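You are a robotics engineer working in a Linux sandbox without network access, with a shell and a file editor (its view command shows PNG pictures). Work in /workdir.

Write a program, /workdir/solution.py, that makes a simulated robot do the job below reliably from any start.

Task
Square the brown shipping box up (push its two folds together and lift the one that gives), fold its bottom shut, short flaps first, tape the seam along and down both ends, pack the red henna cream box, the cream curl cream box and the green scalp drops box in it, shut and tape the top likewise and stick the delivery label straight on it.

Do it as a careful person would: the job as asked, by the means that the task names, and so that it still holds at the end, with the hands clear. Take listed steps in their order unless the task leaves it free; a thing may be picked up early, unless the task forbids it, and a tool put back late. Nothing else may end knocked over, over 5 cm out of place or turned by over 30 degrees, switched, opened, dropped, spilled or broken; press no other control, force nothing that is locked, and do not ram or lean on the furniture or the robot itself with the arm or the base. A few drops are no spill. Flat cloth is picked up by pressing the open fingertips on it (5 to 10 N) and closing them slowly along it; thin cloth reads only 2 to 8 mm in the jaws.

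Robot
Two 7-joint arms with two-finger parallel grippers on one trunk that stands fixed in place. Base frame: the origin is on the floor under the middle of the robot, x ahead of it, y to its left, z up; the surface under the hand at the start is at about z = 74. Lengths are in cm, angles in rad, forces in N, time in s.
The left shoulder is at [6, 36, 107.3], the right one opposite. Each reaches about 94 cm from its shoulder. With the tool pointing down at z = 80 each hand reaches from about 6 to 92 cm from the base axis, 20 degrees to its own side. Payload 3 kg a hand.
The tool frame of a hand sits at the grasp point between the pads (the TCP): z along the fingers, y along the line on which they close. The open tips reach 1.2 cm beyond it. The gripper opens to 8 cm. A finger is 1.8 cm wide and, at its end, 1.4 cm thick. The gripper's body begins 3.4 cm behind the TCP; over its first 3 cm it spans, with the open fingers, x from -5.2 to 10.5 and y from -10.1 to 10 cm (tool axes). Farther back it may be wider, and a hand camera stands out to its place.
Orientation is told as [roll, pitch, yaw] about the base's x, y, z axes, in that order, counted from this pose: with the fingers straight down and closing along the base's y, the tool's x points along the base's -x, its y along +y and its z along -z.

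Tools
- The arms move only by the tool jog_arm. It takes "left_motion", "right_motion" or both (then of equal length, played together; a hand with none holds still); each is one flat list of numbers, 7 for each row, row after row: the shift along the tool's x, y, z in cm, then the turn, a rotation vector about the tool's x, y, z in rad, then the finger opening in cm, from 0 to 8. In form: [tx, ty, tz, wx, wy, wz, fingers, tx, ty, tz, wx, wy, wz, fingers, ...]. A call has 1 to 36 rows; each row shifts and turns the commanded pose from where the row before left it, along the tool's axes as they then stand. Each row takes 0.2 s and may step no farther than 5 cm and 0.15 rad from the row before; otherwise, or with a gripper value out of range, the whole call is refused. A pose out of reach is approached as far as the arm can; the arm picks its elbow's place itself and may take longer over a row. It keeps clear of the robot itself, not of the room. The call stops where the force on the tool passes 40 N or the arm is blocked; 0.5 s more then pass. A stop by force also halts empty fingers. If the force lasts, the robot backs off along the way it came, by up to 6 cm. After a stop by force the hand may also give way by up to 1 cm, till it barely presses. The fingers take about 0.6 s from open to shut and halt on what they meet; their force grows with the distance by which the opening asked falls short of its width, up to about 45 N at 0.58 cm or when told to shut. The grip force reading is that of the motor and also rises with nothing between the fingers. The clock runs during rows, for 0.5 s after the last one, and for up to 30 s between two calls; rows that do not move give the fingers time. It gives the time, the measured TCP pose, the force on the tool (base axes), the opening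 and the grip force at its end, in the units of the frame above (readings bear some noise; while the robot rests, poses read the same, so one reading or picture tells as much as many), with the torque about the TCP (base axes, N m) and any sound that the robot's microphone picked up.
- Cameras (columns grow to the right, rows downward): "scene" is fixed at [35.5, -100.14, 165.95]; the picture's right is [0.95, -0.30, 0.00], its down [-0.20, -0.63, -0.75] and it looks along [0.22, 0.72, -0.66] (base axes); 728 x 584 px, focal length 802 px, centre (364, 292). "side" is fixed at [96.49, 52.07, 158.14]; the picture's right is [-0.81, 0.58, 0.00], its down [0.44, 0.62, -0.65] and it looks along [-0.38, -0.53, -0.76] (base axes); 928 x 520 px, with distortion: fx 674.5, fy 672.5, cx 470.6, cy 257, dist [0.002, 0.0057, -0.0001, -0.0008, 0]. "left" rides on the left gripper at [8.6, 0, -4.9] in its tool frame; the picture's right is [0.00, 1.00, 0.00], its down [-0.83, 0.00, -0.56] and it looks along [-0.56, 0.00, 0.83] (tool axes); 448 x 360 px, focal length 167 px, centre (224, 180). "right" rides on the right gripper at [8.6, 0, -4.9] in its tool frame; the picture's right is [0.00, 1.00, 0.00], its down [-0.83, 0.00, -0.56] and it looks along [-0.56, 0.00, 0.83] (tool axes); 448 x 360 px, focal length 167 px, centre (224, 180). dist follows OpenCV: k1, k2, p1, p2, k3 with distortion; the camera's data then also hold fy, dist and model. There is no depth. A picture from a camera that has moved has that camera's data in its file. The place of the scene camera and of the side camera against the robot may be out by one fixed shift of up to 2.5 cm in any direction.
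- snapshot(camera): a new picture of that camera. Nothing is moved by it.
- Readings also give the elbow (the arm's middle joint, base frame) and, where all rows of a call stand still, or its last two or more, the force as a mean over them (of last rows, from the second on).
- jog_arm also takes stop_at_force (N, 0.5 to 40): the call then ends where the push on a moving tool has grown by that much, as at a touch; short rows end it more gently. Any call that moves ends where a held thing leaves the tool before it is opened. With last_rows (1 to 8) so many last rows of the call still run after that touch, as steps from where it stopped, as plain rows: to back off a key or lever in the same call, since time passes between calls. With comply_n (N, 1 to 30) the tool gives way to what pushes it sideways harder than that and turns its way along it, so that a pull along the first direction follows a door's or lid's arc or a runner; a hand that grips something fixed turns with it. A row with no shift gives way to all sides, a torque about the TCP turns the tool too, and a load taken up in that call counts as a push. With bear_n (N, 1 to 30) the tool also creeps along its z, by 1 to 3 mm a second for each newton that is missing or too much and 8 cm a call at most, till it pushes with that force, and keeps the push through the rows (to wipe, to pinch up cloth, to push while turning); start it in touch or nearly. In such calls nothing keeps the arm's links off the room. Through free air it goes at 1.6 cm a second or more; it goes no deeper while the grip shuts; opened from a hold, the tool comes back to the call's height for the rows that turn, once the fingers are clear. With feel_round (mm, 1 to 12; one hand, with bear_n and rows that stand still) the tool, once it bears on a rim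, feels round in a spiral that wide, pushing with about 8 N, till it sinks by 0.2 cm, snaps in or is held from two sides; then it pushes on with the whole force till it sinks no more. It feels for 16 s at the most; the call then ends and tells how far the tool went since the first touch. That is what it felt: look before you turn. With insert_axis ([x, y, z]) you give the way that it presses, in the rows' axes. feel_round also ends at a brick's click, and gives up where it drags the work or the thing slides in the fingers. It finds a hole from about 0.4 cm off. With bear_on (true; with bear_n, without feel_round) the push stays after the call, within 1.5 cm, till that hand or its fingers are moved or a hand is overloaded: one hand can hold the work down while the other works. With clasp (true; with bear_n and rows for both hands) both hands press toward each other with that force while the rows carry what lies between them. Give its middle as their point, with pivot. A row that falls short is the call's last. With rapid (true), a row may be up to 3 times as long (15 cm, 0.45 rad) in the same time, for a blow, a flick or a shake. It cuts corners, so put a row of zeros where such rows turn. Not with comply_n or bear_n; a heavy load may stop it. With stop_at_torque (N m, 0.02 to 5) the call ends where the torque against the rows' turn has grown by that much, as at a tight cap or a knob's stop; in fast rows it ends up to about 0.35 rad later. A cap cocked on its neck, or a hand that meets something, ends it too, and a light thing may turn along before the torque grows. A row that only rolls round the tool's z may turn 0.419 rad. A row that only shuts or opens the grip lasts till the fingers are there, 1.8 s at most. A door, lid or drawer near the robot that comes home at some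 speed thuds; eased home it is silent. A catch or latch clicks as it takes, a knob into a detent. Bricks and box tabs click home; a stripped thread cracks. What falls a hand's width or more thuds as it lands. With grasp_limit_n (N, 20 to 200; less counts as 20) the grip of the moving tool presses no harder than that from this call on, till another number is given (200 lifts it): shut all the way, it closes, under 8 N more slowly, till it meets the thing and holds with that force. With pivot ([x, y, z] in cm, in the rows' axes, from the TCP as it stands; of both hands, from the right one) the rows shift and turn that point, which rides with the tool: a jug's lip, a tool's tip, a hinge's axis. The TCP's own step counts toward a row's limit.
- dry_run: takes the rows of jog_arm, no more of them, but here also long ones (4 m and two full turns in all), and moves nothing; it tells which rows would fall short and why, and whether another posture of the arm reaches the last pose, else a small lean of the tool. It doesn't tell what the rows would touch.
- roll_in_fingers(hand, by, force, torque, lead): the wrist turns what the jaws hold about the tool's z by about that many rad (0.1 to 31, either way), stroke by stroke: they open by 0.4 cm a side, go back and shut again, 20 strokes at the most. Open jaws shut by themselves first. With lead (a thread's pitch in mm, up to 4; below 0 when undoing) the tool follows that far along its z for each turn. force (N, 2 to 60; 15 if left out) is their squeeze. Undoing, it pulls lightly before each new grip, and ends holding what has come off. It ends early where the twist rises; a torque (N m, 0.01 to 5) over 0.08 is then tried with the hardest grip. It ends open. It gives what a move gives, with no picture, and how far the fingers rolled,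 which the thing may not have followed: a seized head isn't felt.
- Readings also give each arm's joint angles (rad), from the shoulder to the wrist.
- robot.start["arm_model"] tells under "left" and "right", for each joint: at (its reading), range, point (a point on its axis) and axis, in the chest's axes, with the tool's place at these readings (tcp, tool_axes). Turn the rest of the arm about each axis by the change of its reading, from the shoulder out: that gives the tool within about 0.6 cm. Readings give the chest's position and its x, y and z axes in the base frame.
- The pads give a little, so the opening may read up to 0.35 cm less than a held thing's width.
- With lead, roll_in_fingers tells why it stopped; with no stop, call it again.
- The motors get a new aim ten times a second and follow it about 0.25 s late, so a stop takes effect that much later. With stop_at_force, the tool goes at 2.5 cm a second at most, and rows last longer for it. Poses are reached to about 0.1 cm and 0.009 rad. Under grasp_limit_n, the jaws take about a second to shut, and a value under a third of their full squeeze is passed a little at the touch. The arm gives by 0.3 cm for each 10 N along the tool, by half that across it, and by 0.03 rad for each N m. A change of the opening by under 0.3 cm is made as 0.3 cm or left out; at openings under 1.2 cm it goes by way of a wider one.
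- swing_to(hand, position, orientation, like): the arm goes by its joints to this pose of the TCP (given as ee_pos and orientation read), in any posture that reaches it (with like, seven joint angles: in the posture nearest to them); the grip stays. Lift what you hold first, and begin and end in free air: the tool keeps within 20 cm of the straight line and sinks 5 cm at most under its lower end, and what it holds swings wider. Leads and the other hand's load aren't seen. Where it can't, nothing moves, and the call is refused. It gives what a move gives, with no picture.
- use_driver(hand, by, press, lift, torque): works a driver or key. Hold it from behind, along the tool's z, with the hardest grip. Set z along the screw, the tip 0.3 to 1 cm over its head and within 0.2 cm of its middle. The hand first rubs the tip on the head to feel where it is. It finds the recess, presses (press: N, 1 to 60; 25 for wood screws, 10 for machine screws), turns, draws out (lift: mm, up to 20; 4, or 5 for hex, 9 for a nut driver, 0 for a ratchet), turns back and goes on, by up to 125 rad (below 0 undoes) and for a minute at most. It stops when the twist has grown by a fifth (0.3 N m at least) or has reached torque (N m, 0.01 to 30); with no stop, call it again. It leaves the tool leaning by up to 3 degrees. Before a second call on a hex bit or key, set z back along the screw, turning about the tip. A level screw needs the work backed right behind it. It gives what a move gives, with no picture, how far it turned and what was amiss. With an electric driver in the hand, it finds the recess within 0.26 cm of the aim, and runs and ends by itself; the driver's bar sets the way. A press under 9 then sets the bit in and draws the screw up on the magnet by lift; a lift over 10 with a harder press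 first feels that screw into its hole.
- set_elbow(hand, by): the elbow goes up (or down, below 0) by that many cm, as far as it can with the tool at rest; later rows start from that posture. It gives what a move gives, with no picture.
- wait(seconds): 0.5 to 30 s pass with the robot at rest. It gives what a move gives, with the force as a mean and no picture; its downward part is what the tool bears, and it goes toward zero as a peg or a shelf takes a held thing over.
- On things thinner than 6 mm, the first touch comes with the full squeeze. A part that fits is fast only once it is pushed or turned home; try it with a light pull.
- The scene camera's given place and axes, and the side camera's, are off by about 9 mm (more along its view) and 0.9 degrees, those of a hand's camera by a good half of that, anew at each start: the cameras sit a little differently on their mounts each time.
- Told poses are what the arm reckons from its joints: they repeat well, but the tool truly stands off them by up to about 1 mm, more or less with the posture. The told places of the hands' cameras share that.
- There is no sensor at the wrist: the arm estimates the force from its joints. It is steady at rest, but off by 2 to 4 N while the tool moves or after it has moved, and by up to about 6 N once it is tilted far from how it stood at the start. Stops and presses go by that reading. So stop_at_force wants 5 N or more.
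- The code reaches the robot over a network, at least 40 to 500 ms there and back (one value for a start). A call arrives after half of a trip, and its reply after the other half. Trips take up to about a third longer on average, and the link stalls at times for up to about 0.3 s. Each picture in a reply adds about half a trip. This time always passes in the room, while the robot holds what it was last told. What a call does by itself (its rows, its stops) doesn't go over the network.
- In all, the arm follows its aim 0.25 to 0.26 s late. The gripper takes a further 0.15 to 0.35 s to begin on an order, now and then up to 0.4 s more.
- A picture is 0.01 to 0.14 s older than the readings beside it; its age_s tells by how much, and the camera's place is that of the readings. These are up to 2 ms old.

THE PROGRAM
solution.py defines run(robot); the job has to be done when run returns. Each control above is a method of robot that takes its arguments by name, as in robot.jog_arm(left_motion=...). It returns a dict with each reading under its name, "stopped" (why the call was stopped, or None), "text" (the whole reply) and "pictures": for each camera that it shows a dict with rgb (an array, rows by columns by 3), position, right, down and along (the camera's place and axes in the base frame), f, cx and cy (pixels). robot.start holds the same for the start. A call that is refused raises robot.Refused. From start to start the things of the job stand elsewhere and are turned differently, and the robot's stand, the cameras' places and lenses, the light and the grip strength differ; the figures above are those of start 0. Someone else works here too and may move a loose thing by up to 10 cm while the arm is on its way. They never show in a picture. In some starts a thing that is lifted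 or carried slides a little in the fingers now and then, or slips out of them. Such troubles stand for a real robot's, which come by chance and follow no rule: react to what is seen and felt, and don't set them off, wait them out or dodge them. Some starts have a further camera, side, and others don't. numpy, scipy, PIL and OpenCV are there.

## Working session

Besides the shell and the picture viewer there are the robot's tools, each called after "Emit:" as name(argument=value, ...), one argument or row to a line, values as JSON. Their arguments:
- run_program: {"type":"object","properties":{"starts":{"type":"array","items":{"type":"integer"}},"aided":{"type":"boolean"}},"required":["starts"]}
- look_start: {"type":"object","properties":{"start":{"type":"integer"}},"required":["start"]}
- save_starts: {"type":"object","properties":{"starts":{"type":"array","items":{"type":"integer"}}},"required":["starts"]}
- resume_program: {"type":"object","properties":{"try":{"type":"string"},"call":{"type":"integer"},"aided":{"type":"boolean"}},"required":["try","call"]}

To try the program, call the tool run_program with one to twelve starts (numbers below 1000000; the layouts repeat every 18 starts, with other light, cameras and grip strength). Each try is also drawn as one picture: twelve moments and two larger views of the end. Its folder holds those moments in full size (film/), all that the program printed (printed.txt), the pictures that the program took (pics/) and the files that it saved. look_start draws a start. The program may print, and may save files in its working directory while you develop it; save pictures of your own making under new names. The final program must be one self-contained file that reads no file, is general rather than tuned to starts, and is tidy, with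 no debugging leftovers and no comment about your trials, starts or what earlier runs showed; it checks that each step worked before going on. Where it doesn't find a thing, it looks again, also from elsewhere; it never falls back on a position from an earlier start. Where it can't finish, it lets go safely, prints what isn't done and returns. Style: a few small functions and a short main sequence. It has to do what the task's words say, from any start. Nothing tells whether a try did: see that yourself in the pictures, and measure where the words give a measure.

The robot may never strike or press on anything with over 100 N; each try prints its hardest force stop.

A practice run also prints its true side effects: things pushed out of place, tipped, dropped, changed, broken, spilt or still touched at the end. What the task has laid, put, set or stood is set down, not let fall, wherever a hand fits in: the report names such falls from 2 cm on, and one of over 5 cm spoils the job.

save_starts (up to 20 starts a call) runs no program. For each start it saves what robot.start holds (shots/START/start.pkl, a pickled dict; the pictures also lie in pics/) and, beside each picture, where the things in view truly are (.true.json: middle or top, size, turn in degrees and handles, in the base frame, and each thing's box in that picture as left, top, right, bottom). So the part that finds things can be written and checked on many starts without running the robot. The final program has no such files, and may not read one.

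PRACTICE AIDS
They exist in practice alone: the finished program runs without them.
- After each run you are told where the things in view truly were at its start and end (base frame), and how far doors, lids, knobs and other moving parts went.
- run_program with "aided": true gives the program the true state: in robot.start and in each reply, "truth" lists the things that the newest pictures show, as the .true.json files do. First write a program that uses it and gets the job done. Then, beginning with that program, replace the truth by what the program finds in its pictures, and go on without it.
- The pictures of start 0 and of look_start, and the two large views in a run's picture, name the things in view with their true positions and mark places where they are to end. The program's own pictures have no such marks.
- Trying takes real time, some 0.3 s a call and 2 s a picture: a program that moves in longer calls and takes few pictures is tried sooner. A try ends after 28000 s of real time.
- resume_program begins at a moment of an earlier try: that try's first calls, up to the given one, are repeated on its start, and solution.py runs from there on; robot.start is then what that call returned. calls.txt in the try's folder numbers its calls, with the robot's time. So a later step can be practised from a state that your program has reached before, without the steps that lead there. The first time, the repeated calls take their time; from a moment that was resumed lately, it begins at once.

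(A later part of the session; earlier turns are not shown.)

Emit:
run_program(
  starts=[212,213,214,215,216,217],
)

```text
start 212: the program ran to its end; ended at 1205 s after 596 calls; force stops 0; side effects: none; picture: runs/107_start212/film.png
truly, at the start (base frame, cm): brown shipping box middle [61.5, -28.6, 74.2], turned -104.0 degrees; red henna cream box middle [65.0, -9.7, 75.8], turned 92.0 degrees; brown shipping box inside top [57.2, -27.5, 82.8], turned -104.0 degrees; cream curl cream box middle [46.5, -3.3, 75.9], turned 152.0 degrees; green scalp drops box middle [47.0, 15.0, 75.8], turned 117.0 degrees; delivery label middle [68.4, 7.3, 81.5], turned -80.0 degrees; label feeder middle [70.9, 7.7, 77.7], turned -80.0 degrees; brown shipping box left bottom flap middle [53.7, -22.9, 74.9], turned to 0.0 degrees (shut 90.0, open 0.0); brown shipping box front bottom flap middle [52.4, -26.2, 74.2], turned to 0.0 degrees (shut 90.0, open 0.0); brown shipping box back bottom flap middle [48.2, -42.7, 75.2], turned to 0.0 degrees (shut 90.0, open 0.0); brown shipping box left wall middle [62.4, -25.2, 74.9], turned to 2.0 degrees (shut 90.0, open 0.0); brown shipping box right bottom flap middle [47.7, -46.2, 74.5], turned to -0.0 degrees (shut 90.0, open 0.0); brown shipping box back wall middle [57.3, -45.0, 75.2], turned to 178.0 degrees (shut 90.0, open 0.0); brown shipping box right wall middle [56.5, -48.4, 74.5], turned to 2.0 degrees (shut 90.0, open 0.0); brown shipping box left top flap middle [71.1, -27.4, 74.9], turned to 0.0 degrees (shut 90.0, open 0.0); brown shipping box front top flap middle [70.6, -30.9, 74.2], turned to 0.0 degrees (shut 90.0, open 0.0)
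truly, at the end (base frame, cm): brown shipping box middle [56.3, -25.6, 79.2], turned -175.0 degrees; red henna cream box middle [55.2, -16.8, 80.1], turned 7.0 degrees; brown shipping box inside top [55.5, -17.0, 74.8], turned -175.0 degrees; cream curl cream box middle [57.6, -16.6, 76.5], turned -174.0 degrees; green scalp drops box middle [52.1, -17.0, 76.4], turned -174.0 degrees; delivery label middle [55.1, -21.0, 84.5], turned -85.0 degrees; brown shipping box front top flap middle [55.9, -21.3, 84.3], turned to 90.2 degrees (shut 90.0, open 0.0); brown shipping box right top flap middle [47.4, -17.6, 83.9], turned to 89.9 degrees (shut 90.0, open 0.0); red tape gun middle [54.6, -71.2, 76.9], turned 18.0 degrees; brown shipping box right wall middle [43.1, -18.1, 79.2], turned to 88.2 degrees (shut 90.0, open 0.0); label feeder middle [70.9, 7.7, 77.7], turned -80.0 degrees; brown shipping box left top flap middle [63.0, -16.4, 83.9], turned to 89.9 degrees (shut 90.0, open 0.0); brown shipping box back top flap middle [54.5, -12.7, 84.3], turned to 90.2 degrees (shut 90.0, open 0.0); brown shipping box front bottom flap middle [55.9, -21.3, 74.2], turned to 90.0 degrees (shut 90.0, open 0.0); brown shipping box back wall middle [54.1, -8.4, 79.2], turned to 91.8 degrees (shut 90.0, open 0.0)
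truly, parts that move: brown shipping box left bottom flap turns from 90 (shut) to 0 (open) degrees: 0 at the start, 0 to 145.7 on the way, 89.7 at the end; brown shipping box front bottom flap turns from 90 (shut) to 0 (open) degrees: 0 at the start, -4.5 to 90.1 on the way, 90 at the end; brown shipping box back bottom flap turns from 90 (shut) to 0 (open) degrees: 0 at the start, -7.7 to 90.3 on the way, 90 at the end; brown shipping box left wall turns from 90 (shut) to 0 (open) degrees: 2 at the start, 2 to 100.2 on the way, 88.2 at the end; brown shipping box right bottom flap turns from 90 (shut) to 0 (open) degrees: -0 at the start, -0 to 145.9 on the way, 89.7 at the end; brown shipping box back wall turns from 90 (shut) to 0 (open) degrees: 178 at the start, 79.8 to 178 on the way, 91.8 at the end; brown shipping box right wall turns from 90 (shut) to 0 (open) degrees: 2 at the start, 2 to 100.2 on the way, 88.2 at the end; brown shipping box left top flap turns from 90 (shut) to 0 (open) degrees: 0 at the start, -1.3 to 147 on the way, 89.9 at the end
Trouble with taping the top: the gun slipped out of the hand
Trouble with taping the top: the gun on its back does not stay in its place

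start 213: the program ran to its end; ended at 773 s after 421 calls; force stops 0; side effects: none; picture: runs/107_start213/film.png
truly, at the start (base frame, cm): brown shipping box middle [63.2, -19.5, 74.2], turned -98.0 degrees; red henna cream box middle [52.0, -0.8, 75.8], turned -88.0 degrees; brown shipping box inside top [58.8, -18.9, 82.8], turned -98.0 degrees; cream curl cream box middle [67.0, 8.4, 75.9], turned 34.0 degrees; green scalp drops box middle [47.3, 20.4, 75.8], turned 57.0 degrees; delivery label middle [79.7, -2.0, 81.5], turned -87.0 degrees; brown shipping box back bottom flap middle [51.5, -35.0, 75.2], turned to 0.0 degrees (shut 90.0, open 0.0); brown shipping box right bottom flap middle [51.4, -38.5, 74.5], turned to -0.0 degrees (shut 90.0, open 0.0); brown shipping box back wall middle [60.8, -36.3, 75.2], turned to 178.0 degrees (shut 90.0, open 0.0); brown shipping box right wall middle [60.3, -39.8, 74.5], turned to 2.0 degrees (shut 90.0, open 0.0); brown shipping box front bottom flap middle [53.9, -18.2, 74.2], turned to 0.0 degrees (shut 90.0, open 0.0); brown shipping box left bottom flap middle [54.8, -14.8, 74.9], turned to 0.0 degrees (shut 90.0, open 0.0); brown shipping box back top flap middle [70.0, -37.7, 75.2], turned to 0.0 degrees (shut 90.0, open 0.0); brown shipping box right top flap middle [69.2, -41.1, 74.5], turned to -0.0 degrees (shut 90.0, open 0.0); brown shipping box left wall middle [63.7, -16.0, 74.9], turned to 2.0 degrees (shut 90.0, open 0.0); brown shipping box front top flap middle [72.5, -20.8, 74.2], turned to 0.0 degrees (shut 90.0, open 0.0)
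truly, at the end (base frame, cm): brown shipping box middle [52.8, -27.7, 79.2], turned 179.0 degrees; red henna cream box middle [52.7, -18.9, 80.1], turned -180.0 degrees; brown shipping box inside top [53.0, -19.0, 74.8], turned 179.0 degrees; cream curl cream box middle [55.2, -18.9, 76.5], turned -1.0 degrees; green scalp drops box middle [49.7, -19.0, 76.4], turned -2.0 degrees; delivery label middle [53.2, -23.3, 84.5], turned -91.0 degrees; brown shipping box front top flap middle [52.9, -23.4, 84.3], turned to 90.2 degrees (shut 90.0, open 0.0); brown shipping box right top flap middle [44.9, -18.8, 83.9], turned to 89.9 degrees (shut 90.0, open 0.0); brown shipping box left top flap middle [60.6, -19.3, 83.9], turned to 89.9 degrees (shut 90.0, open 0.0); brown shipping box back top flap middle [52.7, -14.6, 84.3], turned to 90.2 degrees (shut 90.0, open 0.0); brown shipping box right wall middle [40.6, -18.8, 79.2], turned to 88.8 degrees (shut 90.0, open 0.0); brown shipping box front bottom flap middle [52.9, -23.4, 74.2], turned to 90.0 degrees (shut 90.0, open 0.0); brown shipping box left wall middle [65.0, -19.3, 79.2], turned to 88.8 degrees (shut 90.0, open 0.0); brown shipping box right bottom flap middle [44.9, -18.8, 74.5], turned to 89.7 degrees (shut 90.0, open 0.0); red tape gun middle [71.1, -67.7, 76.9], turned 1.0 degrees
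truly, parts that move: brown shipping box back bottom flap turns from 90 (shut) to 0 (open) degrees: 0 at the start, -7.5 to 90.5 on the way, 90 at the end; brown shipping box right bottom flap turns from 90 (shut) to 0 (open) degrees: -0 at the start, -0 to 148.9 on the way, 89.7 at the end; brown shipping box back wall turns from 90 (shut) to 0 (open) degrees: 178 at the start, 80.5 to 178 on the way, 91.2 at the end; brown shipping box right wall turns from 90 (shut) to 0 (open) degrees: 2 at the start, 2 to 99.5 on the way, 88.8 at the end; brown shipping box front bottom flap turns from 90 (shut) to 0 (open) degrees: 0 at the start, -4.3 to 90.4 on the way, 90 at the end; brown shipping box left bottom flap turns from 90 (shut) to 0 (open) degrees: 0 at the start, 0 to 147.1 on the way, 89.7 at the end; brown shipping box back top flap turns from 90 (shut) to 0 (open) degrees: 0 at the start, -0.1 to 90.3 on the way, 90.2 at the end; brown shipping box right top flap turns from 90 (shut) to 0 (open) degrees: -0 at the start, -0 to 146.7 on the way, 89.9 at the end

start 214: the program ran to its end; ended at 807 s after 423 calls; force stops 0; side effects: none; picture: runs/107_start214/film.png
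truly, at the start (base frame, cm): brown shipping box middle [67.2, -32.0, 74.2], turned -72.0 degrees; red henna cream box middle [61.1, -10.6, 75.8], turned -95.0 degrees; brown shipping box inside top [63.0, -33.4, 82.8], turned -72.0 degrees; cream curl cream box middle [57.1, 3.3, 75.9], turned -81.0 degrees; green scalp drops box middle [77.8, 7.4, 75.8], turned -11.0 degrees; delivery label middle [86.2, -8.2, 81.5], turned -78.0 degrees; brown shipping box left bottom flap middle [57.6, -31.5, 74.9], turned to 0.0 degrees (shut 90.0, open 0.0); brown shipping box front bottom flap middle [58.3, -34.9, 74.2], turned to 0.0 degrees (shut 90.0, open 0.0); brown shipping box back bottom flap middle [63.6, -51.1, 75.2], turned to 0.0 degrees (shut 90.0, open 0.0); brown shipping box left wall middle [66.1, -28.6, 74.9], turned to 2.0 degrees (shut 90.0, open 0.0); brown shipping box back wall middle [72.5, -48.1, 75.2], turned to 178.0 degrees (shut 90.0, open 0.0); brown shipping box right bottom flap middle [65.1, -54.3, 74.5], turned to -0.0 degrees (shut 90.0, open 0.0); brown shipping box left top flap middle [74.6, -25.8, 74.9], turned to 0.0 degrees (shut 90.0, open 0.0); brown shipping box front top flap middle [76.1, -29.0, 74.2], turned to 0.0 degrees (shut 90.0, open 0.0); brown shipping box back top flap middle [81.4, -45.2, 75.2], turned to 0.0 degrees (shut 90.0, open 0.0); label feeder middle [88.7, -7.7, 77.7], turned -78.0 degrees
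truly, at the end (base frame, cm): brown shipping box middle [52.3, -24.6, 79.2], turned -170.0 degrees; red henna cream box middle [50.7, -15.8, 80.1], turned -169.0 degrees; brown shipping box inside top [50.8, -16.1, 74.8], turned -170.0 degrees; cream curl cream box middle [52.8, -15.3, 76.5], turned -170.0 degrees; green scalp drops box middle [47.6, -16.4, 76.4], turned 8.0 degrees; delivery label middle [51.4, -20.1, 84.5], turned -80.0 degrees; brown shipping box front top flap middle [51.6, -20.4, 84.3], turned to 90.2 degrees (shut 90.0, open 0.0); brown shipping box right top flap middle [42.9, -17.4, 83.9], turned to 89.9 degrees (shut 90.0, open 0.0); brown shipping box left top flap middle [58.4, -14.8, 83.9], turned to 89.9 degrees (shut 90.0, open 0.0); brown shipping box right wall middle [38.7, -18.1, 79.2], turned to 88.9 degrees (shut 90.0, open 0.0); brown shipping box back top flap middle [49.8, -11.8, 84.3], turned to 90.2 degrees (shut 90.0, open 0.0); brown shipping box back wall middle [49.1, -7.6, 79.2], turned to 91.1 degrees (shut 90.0, open 0.0); red tape gun middle [67.4, -69.4, 76.9], turned -8.0 degrees; brown shipping box front bottom flap middle [51.6, -20.4, 74.2], turned to 90.0 degrees (shut 90.0, open 0.0)
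truly, parts that move: brown shipping box left bottom flap turns from 90 (shut) to 0 (open) degrees: 0 at the start, 0 to 146.8 on the way, 89.7 at the end; brown shipping box front bottom flap turns from 90 (shut) to 0 (open) degrees: 0 at the start, -4.6 to 90.4 on the way, 90 at the end; brown shipping box back bottom flap turns from 90 (shut) to 0 (open) degrees: 0 at the start, -8.1 to 90.4 on the way, 90 at the end; brown shipping box left wall turns from 90 (shut) to 0 (open) degrees: 2 at the start, 2 to 99.7 on the way, 88.9 at the end; brown shipping box back wall turns from 90 (shut) to 0 (open) degrees: 178 at the start, 80.3 to 178 on the way, 91.1 at the end; brown shipping box right bottom flap turns from 90 (shut) to 0 (open) degrees: -0 at the start, -0 to 147.3 on the way, 89.7 at the end; brown shipping box left top flap turns from 90 (shut) to 0 (open) degrees: 0 at the start, 0 to 150.7 on the way, 89.9 at the end; brown shipping box front top flap turns from 90 (shut) to 0 (open) degrees: 0 at the start, 0 to 90.3 on the way, 90.2 at the end

start 215: the program ran to its end; ended at 831 s after 404 calls; force stops 0; side effects: none; picture: runs/107_start215/film.png
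truly, at the start (base frame, cm): brown shipping box middle [51.9, -19.2, 74.2], turned -79.0 degrees; red henna cream box middle [60.0, 1.6, 75.8], turned -78.0 degrees; brown shipping box inside top [47.5, -20.0, 82.8], turned -79.0 degrees; cream curl cream box middle [61.8, 16.0, 75.9], turned -104.0 degrees; green scalp drops box middle [55.6, 29.2, 75.8], turned -158.0 degrees; delivery label middle [79.0, 4.9, 81.5], turned -64.0 degrees; brown shipping box back wall middle [55.2, -35.8, 75.2], turned to 178.0 degrees (shut 90.0, open 0.0); brown shipping box back top flap middle [64.4, -34.0, 75.2], turned to 0.0 degrees (shut 90.0, open 0.0); brown shipping box front top flap middle [61.1, -17.4, 74.2], turned to 0.0 degrees (shut 90.0, open 0.0); brown shipping box left wall middle [51.3, -15.7, 74.9], turned to 2.0 degrees (shut 90.0, open 0.0); brown shipping box left top flap middle [60.1, -14.0, 74.9], turned to 0.0 degrees (shut 90.0, open 0.0); label feeder middle [81.4, 6.1, 77.7], turned -64.0 degrees; brown shipping box back bottom flap middle [46.0, -37.6, 75.2], turned to 0.0 degrees (shut 90.0, open 0.0); brown shipping box front bottom flap middle [42.7, -21.0, 74.2], turned to 0.0 degrees (shut 90.0, open 0.0); brown shipping box left bottom flap middle [42.4, -17.4, 74.9], turned to 0.0 degrees (shut 90.0, open 0.0); red tape gun middle [56.2, -58.2, 76.9], turned 18.0 degrees
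truly, at the end (base frame, cm): brown shipping box middle [54.2, -24.9, 79.2], turned -151.0 degrees; red henna cream box middle [49.9, -17.0, 80.1], turned -150.0 degrees; brown shipping box inside top [50.0, -17.3, 74.8], turned -151.0 degrees; cream curl cream box middle [51.8, -16.1, 76.5], turned -153.0 degrees; green scalp drops box middle [47.3, -18.7, 76.4], turned -151.0 degrees; delivery label middle [52.0, -20.8, 84.5], turned -61.0 degrees; red tape gun middle [57.0, -58.1, 76.9], turned 18.0 degrees; brown shipping box front top flap middle [52.1, -21.1, 84.3], turned to 90.2 degrees (shut 90.0, open 0.0); brown shipping box right top flap middle [42.9, -21.1, 83.9], turned to 89.9 degrees (shut 90.0, open 0.0); brown shipping box right wall middle [39.2, -23.2, 79.2], turned to 88.9 degrees (shut 90.0, open 0.0); brown shipping box back top flap middle [47.6, -13.6, 84.3], turned to 90.2 degrees (shut 90.0, open 0.0); brown shipping box left top flap middle [56.8, -13.6, 83.9], turned to 89.9 degrees (shut 90.0, open 0.0); brown shipping box front bottom flap middle [52.1, -21.1, 74.2], turned to 90.0 degrees (shut 90.0, open 0.0)
truly, parts that move: brown shipping box back wall turns from 90 (shut) to 0 (open) degrees: 178 at the start, 80.4 to 178 on the way, 91.1 at the end; brown shipping box back top flap turns from 90 (shut) to 0 (open) degrees: 0 at the start, -2.4 to 90.3 on the way, 90.2 at the end; brown shipping box front top flap turns from 90 (shut) to 0 (open) degrees: 0 at the start, -1.5 to 90.3 on the way, 90.2 at the end; brown shipping box left wall turns from 90 (shut) to 0 (open) degrees: 2 at the start, 2 to 99.6 on the way, 88.9 at the end; brown shipping box left top flap turns from 90 (shut) to 0 (open) degrees: 0 at the start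, 0 to 147.5 on the way, 89.9 at the end; brown shipping box back bottom flap turns from 90 (shut) to 0 (open) degrees: 0 at the start, -7.3 to 90.5 on the way, 90 at the end; brown shipping box front bottom flap turns from 90 (shut) to 0 (open) degrees: 0 at the start, -4.5 to 90.4 on the way, 90 at the end; brown shipping box left bottom flap turns from 90 (shut) to 0 (open) degrees: 0 at the start, 0 to 147.4 on the way, 89.7 at the end

start 216: the program ran to its end; ended at 904 s after 428 calls; force stops 1, the hardest at 40 N; side effects: none; picture: runs/107_start216/film.png
truly, at the start (base frame, cm): brown shipping box middle [58.4, -13.1, 74.2], turned -175.0 degrees; red henna cream box middle [56.9, 7.8, 75.8], turned -102.0 degrees; brown shipping box inside top [58.0, -8.7, 82.8], turned -175.0 degrees; cream curl cream box middle [54.7, 16.6, 75.9], turned -81.0 degrees; green scalp drops box middle [60.2, 32.4, 75.8], turned 177.0 degrees; delivery label middle [75.4, 3.5, 81.5], turned -58.0 degrees; brown shipping box back top flap middle [42.2, -23.8, 75.2], turned to 0.0 degrees (shut 90.0, open 0.0); brown shipping box back wall middle [41.5, -14.5, 75.2], turned to 178.0 degrees (shut 90.0, open 0.0); brown shipping box front top flap middle [59.2, -22.5, 74.2], turned to 0.0 degrees (shut 90.0, open 0.0); brown shipping box left top flap middle [62.6, -21.8, 74.9], turned to 0.0 degrees (shut 90.0, open 0.0); brown shipping box back bottom flap middle [40.7, -5.1, 75.2], turned to 0.0 degrees (shut 90.0, open 0.0); brown shipping box left wall middle [61.9, -12.8, 74.9], turned to 2.0 degrees (shut 90.0, open 0.0); brown shipping box right bottom flap middle [37.2, -5.8, 74.5], turned to -0.0 degrees (shut 90.0, open 0.0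); brown shipping box front bottom flap middle [57.6, -3.8, 74.2], turned to 0.0 degrees (shut 90.0, open 0.0); brown shipping box left bottom flap middle [61.2, -3.9, 74.9], turned to 0.0 degrees (shut 90.0, open 0.0)
truly, at the end (base frame, cm): brown shipping box middle [58.8, -25.0, 87.6], turned 32.0 degrees; red henna cream box middle [46.2, 25.0, 75.8], turned 120.0 degrees; brown shipping box inside top [54.2, -17.6, 92.1], turned 32.0 degrees; cream curl cream box middle [54.7, 16.6, 75.9], turned -81.0 degrees; green scalp drops box middle [60.2, 32.4, 75.8], turned 177.0 degrees; delivery label middle [75.4, 3.5, 81.5], turned -58.0 degrees; brown shipping box left bottom flap middle [47.9, -21.7, 91.8], turned to 96.9 degrees (shut 90.0, open 0.0); brown shipping box left wall middle [44.1, -23.8, 87.6], turned to 87.7 degrees (shut 90.0, open 0.0); brown shipping box front bottom flap middle [56.5, -21.3, 92.7], turned to 90.4 degrees (shut 90.0, open 0.0); brown shipping box back bottom flap middle [52.5, -13.5, 92.7], turned to 90.5 degrees (shut 90.0, open 0.0); brown shipping box left top flap middle [44.1, -23.8, 78.7], turned to 0.0 degrees (shut 90.0, open 0.0); brown shipping box front top flap middle [58.7, -24.9, 78.3], turned to 1.1 degrees (shut 90.0, open 0.0); red tape gun middle [74.7, -47.8, 76.7], turned -174.0 degrees; brown shipping box back wall middle [50.3, -9.9, 87.6], turned to 92.3 degrees (shut 90.0, open 0.0); brown shipping box right bottom flap middle [61.2, -13.2, 91.7], turned to 98.3 degrees (shut 90.0, open 0.0); brown shipping box right wall middle [64.9, -11.1, 87.6], turned to 87.7 degrees (shut 90.0, open 0.0)
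truly, parts that move: brown shipping box back top flap turns from 90 (shut) to 0 (open) degrees: 0 at the start, -0.9 to 1.3 on the way, 0.9 at the end; brown shipping box back wall turns from 90 (shut) to 0 (open) degrees: 178 at the start, 80.2 to 178 on the way, 92.3 at the end; brown shipping box front top flap turns from 90 (shut) to 0 (open) degrees: 0 at the start, -0.3 to 2 on the way, 1.1 at the end; brown shipping box left top flap turns from 90 (shut) to 0 (open) degrees: 0 at the start, 0 to 0 on the way, 0 at the end; brown shipping box back bottom flap turns from 90 (shut) to 0 (open) degrees: 0 at the start, -7.5 to 90.6 on the way, 90.5 at the end; brown shipping box left wall turns from 90 (shut) to 0 (open) degrees: 2 at the start, 2 to 99.8 on the way, 87.7 at the end; brown shipping box right bottom flap turns from 90 (shut) to 0 (open) degrees: -0 at the start, -0 to 146.6 on the way, 98.3 at the end; brown shipping box front bottom flap turns from 90 (shut) to 0 (open) degrees: 0 at the start, -4.4 to 90.4 on the way, 90.4 at the end
Trouble with taping the bottom: the gun slipped out of the hand
Trouble with turning the box over: stopped in row 4 (right hand): the force on the tool passed its limit at 40 N (the readings are from after the stop); the commanded pose is now the measured one
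Trouble with turning the box over: a pose is out of reach
Trouble with turning the box over: a pose is out of reach
Trouble with turning the box over: a pose is out of reach
Trouble with turning the box over: a pose is out of reach
Trouble with turning the box over: a pose is out of reach
Trouble with turning the box over: a pose is out of reach
Trouble with turning the box over: a pose is out of reach
Not done: turning the box over, packing the green carton, packing the cream carton, packing the red carton, folding the top, taping the top, the label, putting the tape gun back, taking the hands clear

start 217: the program ran to its end; ended at 1262 s after 651 calls; force stops 0; side effects: none; picture: runs/107_start217/film.png
truly, at the start (base frame, cm): brown shipping box middle [69.1, -17.9, 74.2], turned -93.0 degrees; red henna cream box middle [62.5, 2.3, 75.8], turned 81.0 degrees; brown shipping box inside top [64.6, -17.6, 82.8], turned -93.0 degrees; cream curl cream box middle [41.1, -1.2, 75.9], turned 84.0 degrees; green scalp drops box middle [51.5, 15.9, 75.8], turned -81.0 degrees; delivery label middle [81.5, 8.9, 81.5], turned -119.0 degrees; brown shipping box front bottom flap middle [59.7, -17.4, 74.2], turned to 0.0 degrees (shut 90.0, open 0.0); brown shipping box left bottom flap middle [60.3, -13.9, 74.9], turned to 0.0 degrees (shut 90.0, open 0.0); brown shipping box back bottom flap middle [58.7, -34.3, 75.2], turned to 0.0 degrees (shut 90.0, open 0.0); brown shipping box right bottom flap middle [58.9, -37.9, 74.5], turned to -0.0 degrees (shut 90.0, open 0.0); brown shipping box left wall middle [69.3, -14.4, 74.9], turned to 2.0 degrees (shut 90.0, open 0.0); brown shipping box back wall middle [68.1, -34.9, 75.2],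 turned to 178.0 degrees (shut 90.0, open 0.0); brown shipping box right wall middle [67.9, -38.4, 74.5], turned to 2.0 degrees (shut 90.0, open 0.0); brown shipping box front top flap middle [78.4, -18.4, 74.2], turned to 0.0 degrees (shut 90.0, open 0.0); brown shipping box left top flap middle [78.2, -14.9, 74.9], turned to 0.0 degrees (shut 90.0, open 0.0); brown shipping box back top flap middle [77.4, -35.4, 75.2], turned to 0.0 degrees (shut 90.0, open 0.0)
truly, at the end (base frame, cm): brown shipping box middle [59.4, -22.7, 79.2], turned -150.0 degrees; red henna cream box middle [54.9, -15.1, 80.1], turned 32.0 degrees; brown shipping box inside top [55.1, -15.2, 74.8], turned -150.0 degrees; cream curl cream box middle [56.7, -13.8, 76.5], turned 30.0 degrees; green scalp drops box middle [52.1, -16.7, 76.4], turned -150.0 degrees; delivery label middle [57.3, -18.6, 84.5], turned -60.0 degrees; brown shipping box right top flap middle [47.9, -19.2, 83.9], turned to 90.0 degrees (shut 90.0, open 0.0); brown shipping box front top flap middle [57.2, -19.0, 84.3], turned to 90.2 degrees (shut 90.0, open 0.0); brown shipping box right wall middle [44.3, -21.4, 79.2], turned to 88.1 degrees (shut 90.0, open 0.0); brown shipping box back top flap middle [52.4, -11.7, 84.3], turned to 90.2 degrees (shut 90.0, open 0.0); brown shipping box back wall middle [50.2, -8.0, 79.2], turned to 91.9 degrees (shut 90.0, open 0.0); brown shipping box right bottom flap middle [47.9, -19.2, 74.5], turned to 89.7 degrees (shut 90.0, open 0.0); red tape gun middle [74.5, -62.5, 76.9], turned -7.0 degrees
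truly, parts that move: brown shipping box front bottom flap turns from 90 (shut) to 0 (open) degrees: 0 at the start, -4.3 to 90.5 on the way, 90 at the end; brown shipping box left bottom flap turns from 90 (shut) to 0 (open) degrees: 0 at the start, 0 to 146.1 on the way, 89.7 at the end; brown shipping box back bottom flap turns from 90 (shut) to 0 (open) degrees: 0 at the start, -7.1 to 90.5 on the way, 90 at the end; brown shipping box right bottom flap turns from 90 (shut) to 0 (open) degrees: -0 at the start, -0 to 148.5 on the way, 89.7 at the end; brown shipping box left wall turns from 90 (shut) to 0 (open) degrees: 2 at the start, 2 to 99.5 on the way, 88.1 at the end; brown shipping box back wall turns from 90 (shut) to 0 (open) degrees: 178 at the start, 80.5 to 178 on the way, 91.9 at the end; brown shipping box right wall turns from 90 (shut) to 0 (open) degrees: 2 at the start, 2 to 99.5 on the way, 88.1 at the end; brown shipping box front top flap turns from 90 (shut) to 0 (open) degrees: 0 at the start, 0 to 90.3 on the way, 90.2 at the end
Trouble with making room: the green carton is not gripped where it should be
Trouble with making room: the green carton is not gripped where it should be
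Trouble with making room: the green carton is not gripped where it should be
Trouble with packing the green carton: the green carton is not gripped where it should be
Trouble with packing the green carton: the green carton is not gripped where it should be
Trouble with packing the green carton: the green carton is not gripped where it should be
Trouble with packing the green carton: the green carton is not gripped where it should be
```

```bash
cd /workdir && ls && wc -l src/*.py
```

```text
__pycache__
al.py
bak
bc.py
boxlib.py
bt.py
build.sh
crop.py
dev.py
dry.py
e1.py
ed.py
ex.py
ik1.py
kin.py
lay.py
lg.sh
mk.sh
nv.py
off.py
pics
pipe.py
pl.py
proof.png
proof.py
runs
seq.py
shots
show.py
sm.sh
solution.py
src
st
start0
sv.py
t.py
t1.txt
t2.txt
tfind.py
tl.sh
tv.py
tw.py
util.py
v
vt.py
x.png
xlib.py
   96 src/a_base.py
  110 src/b_motion.py
  259 src/c_vision.py
  185 src/d_plan.py
  339 src/e_steps.py
  376 src/f_box.py
   55 src/g_main.py
 1420 total
```

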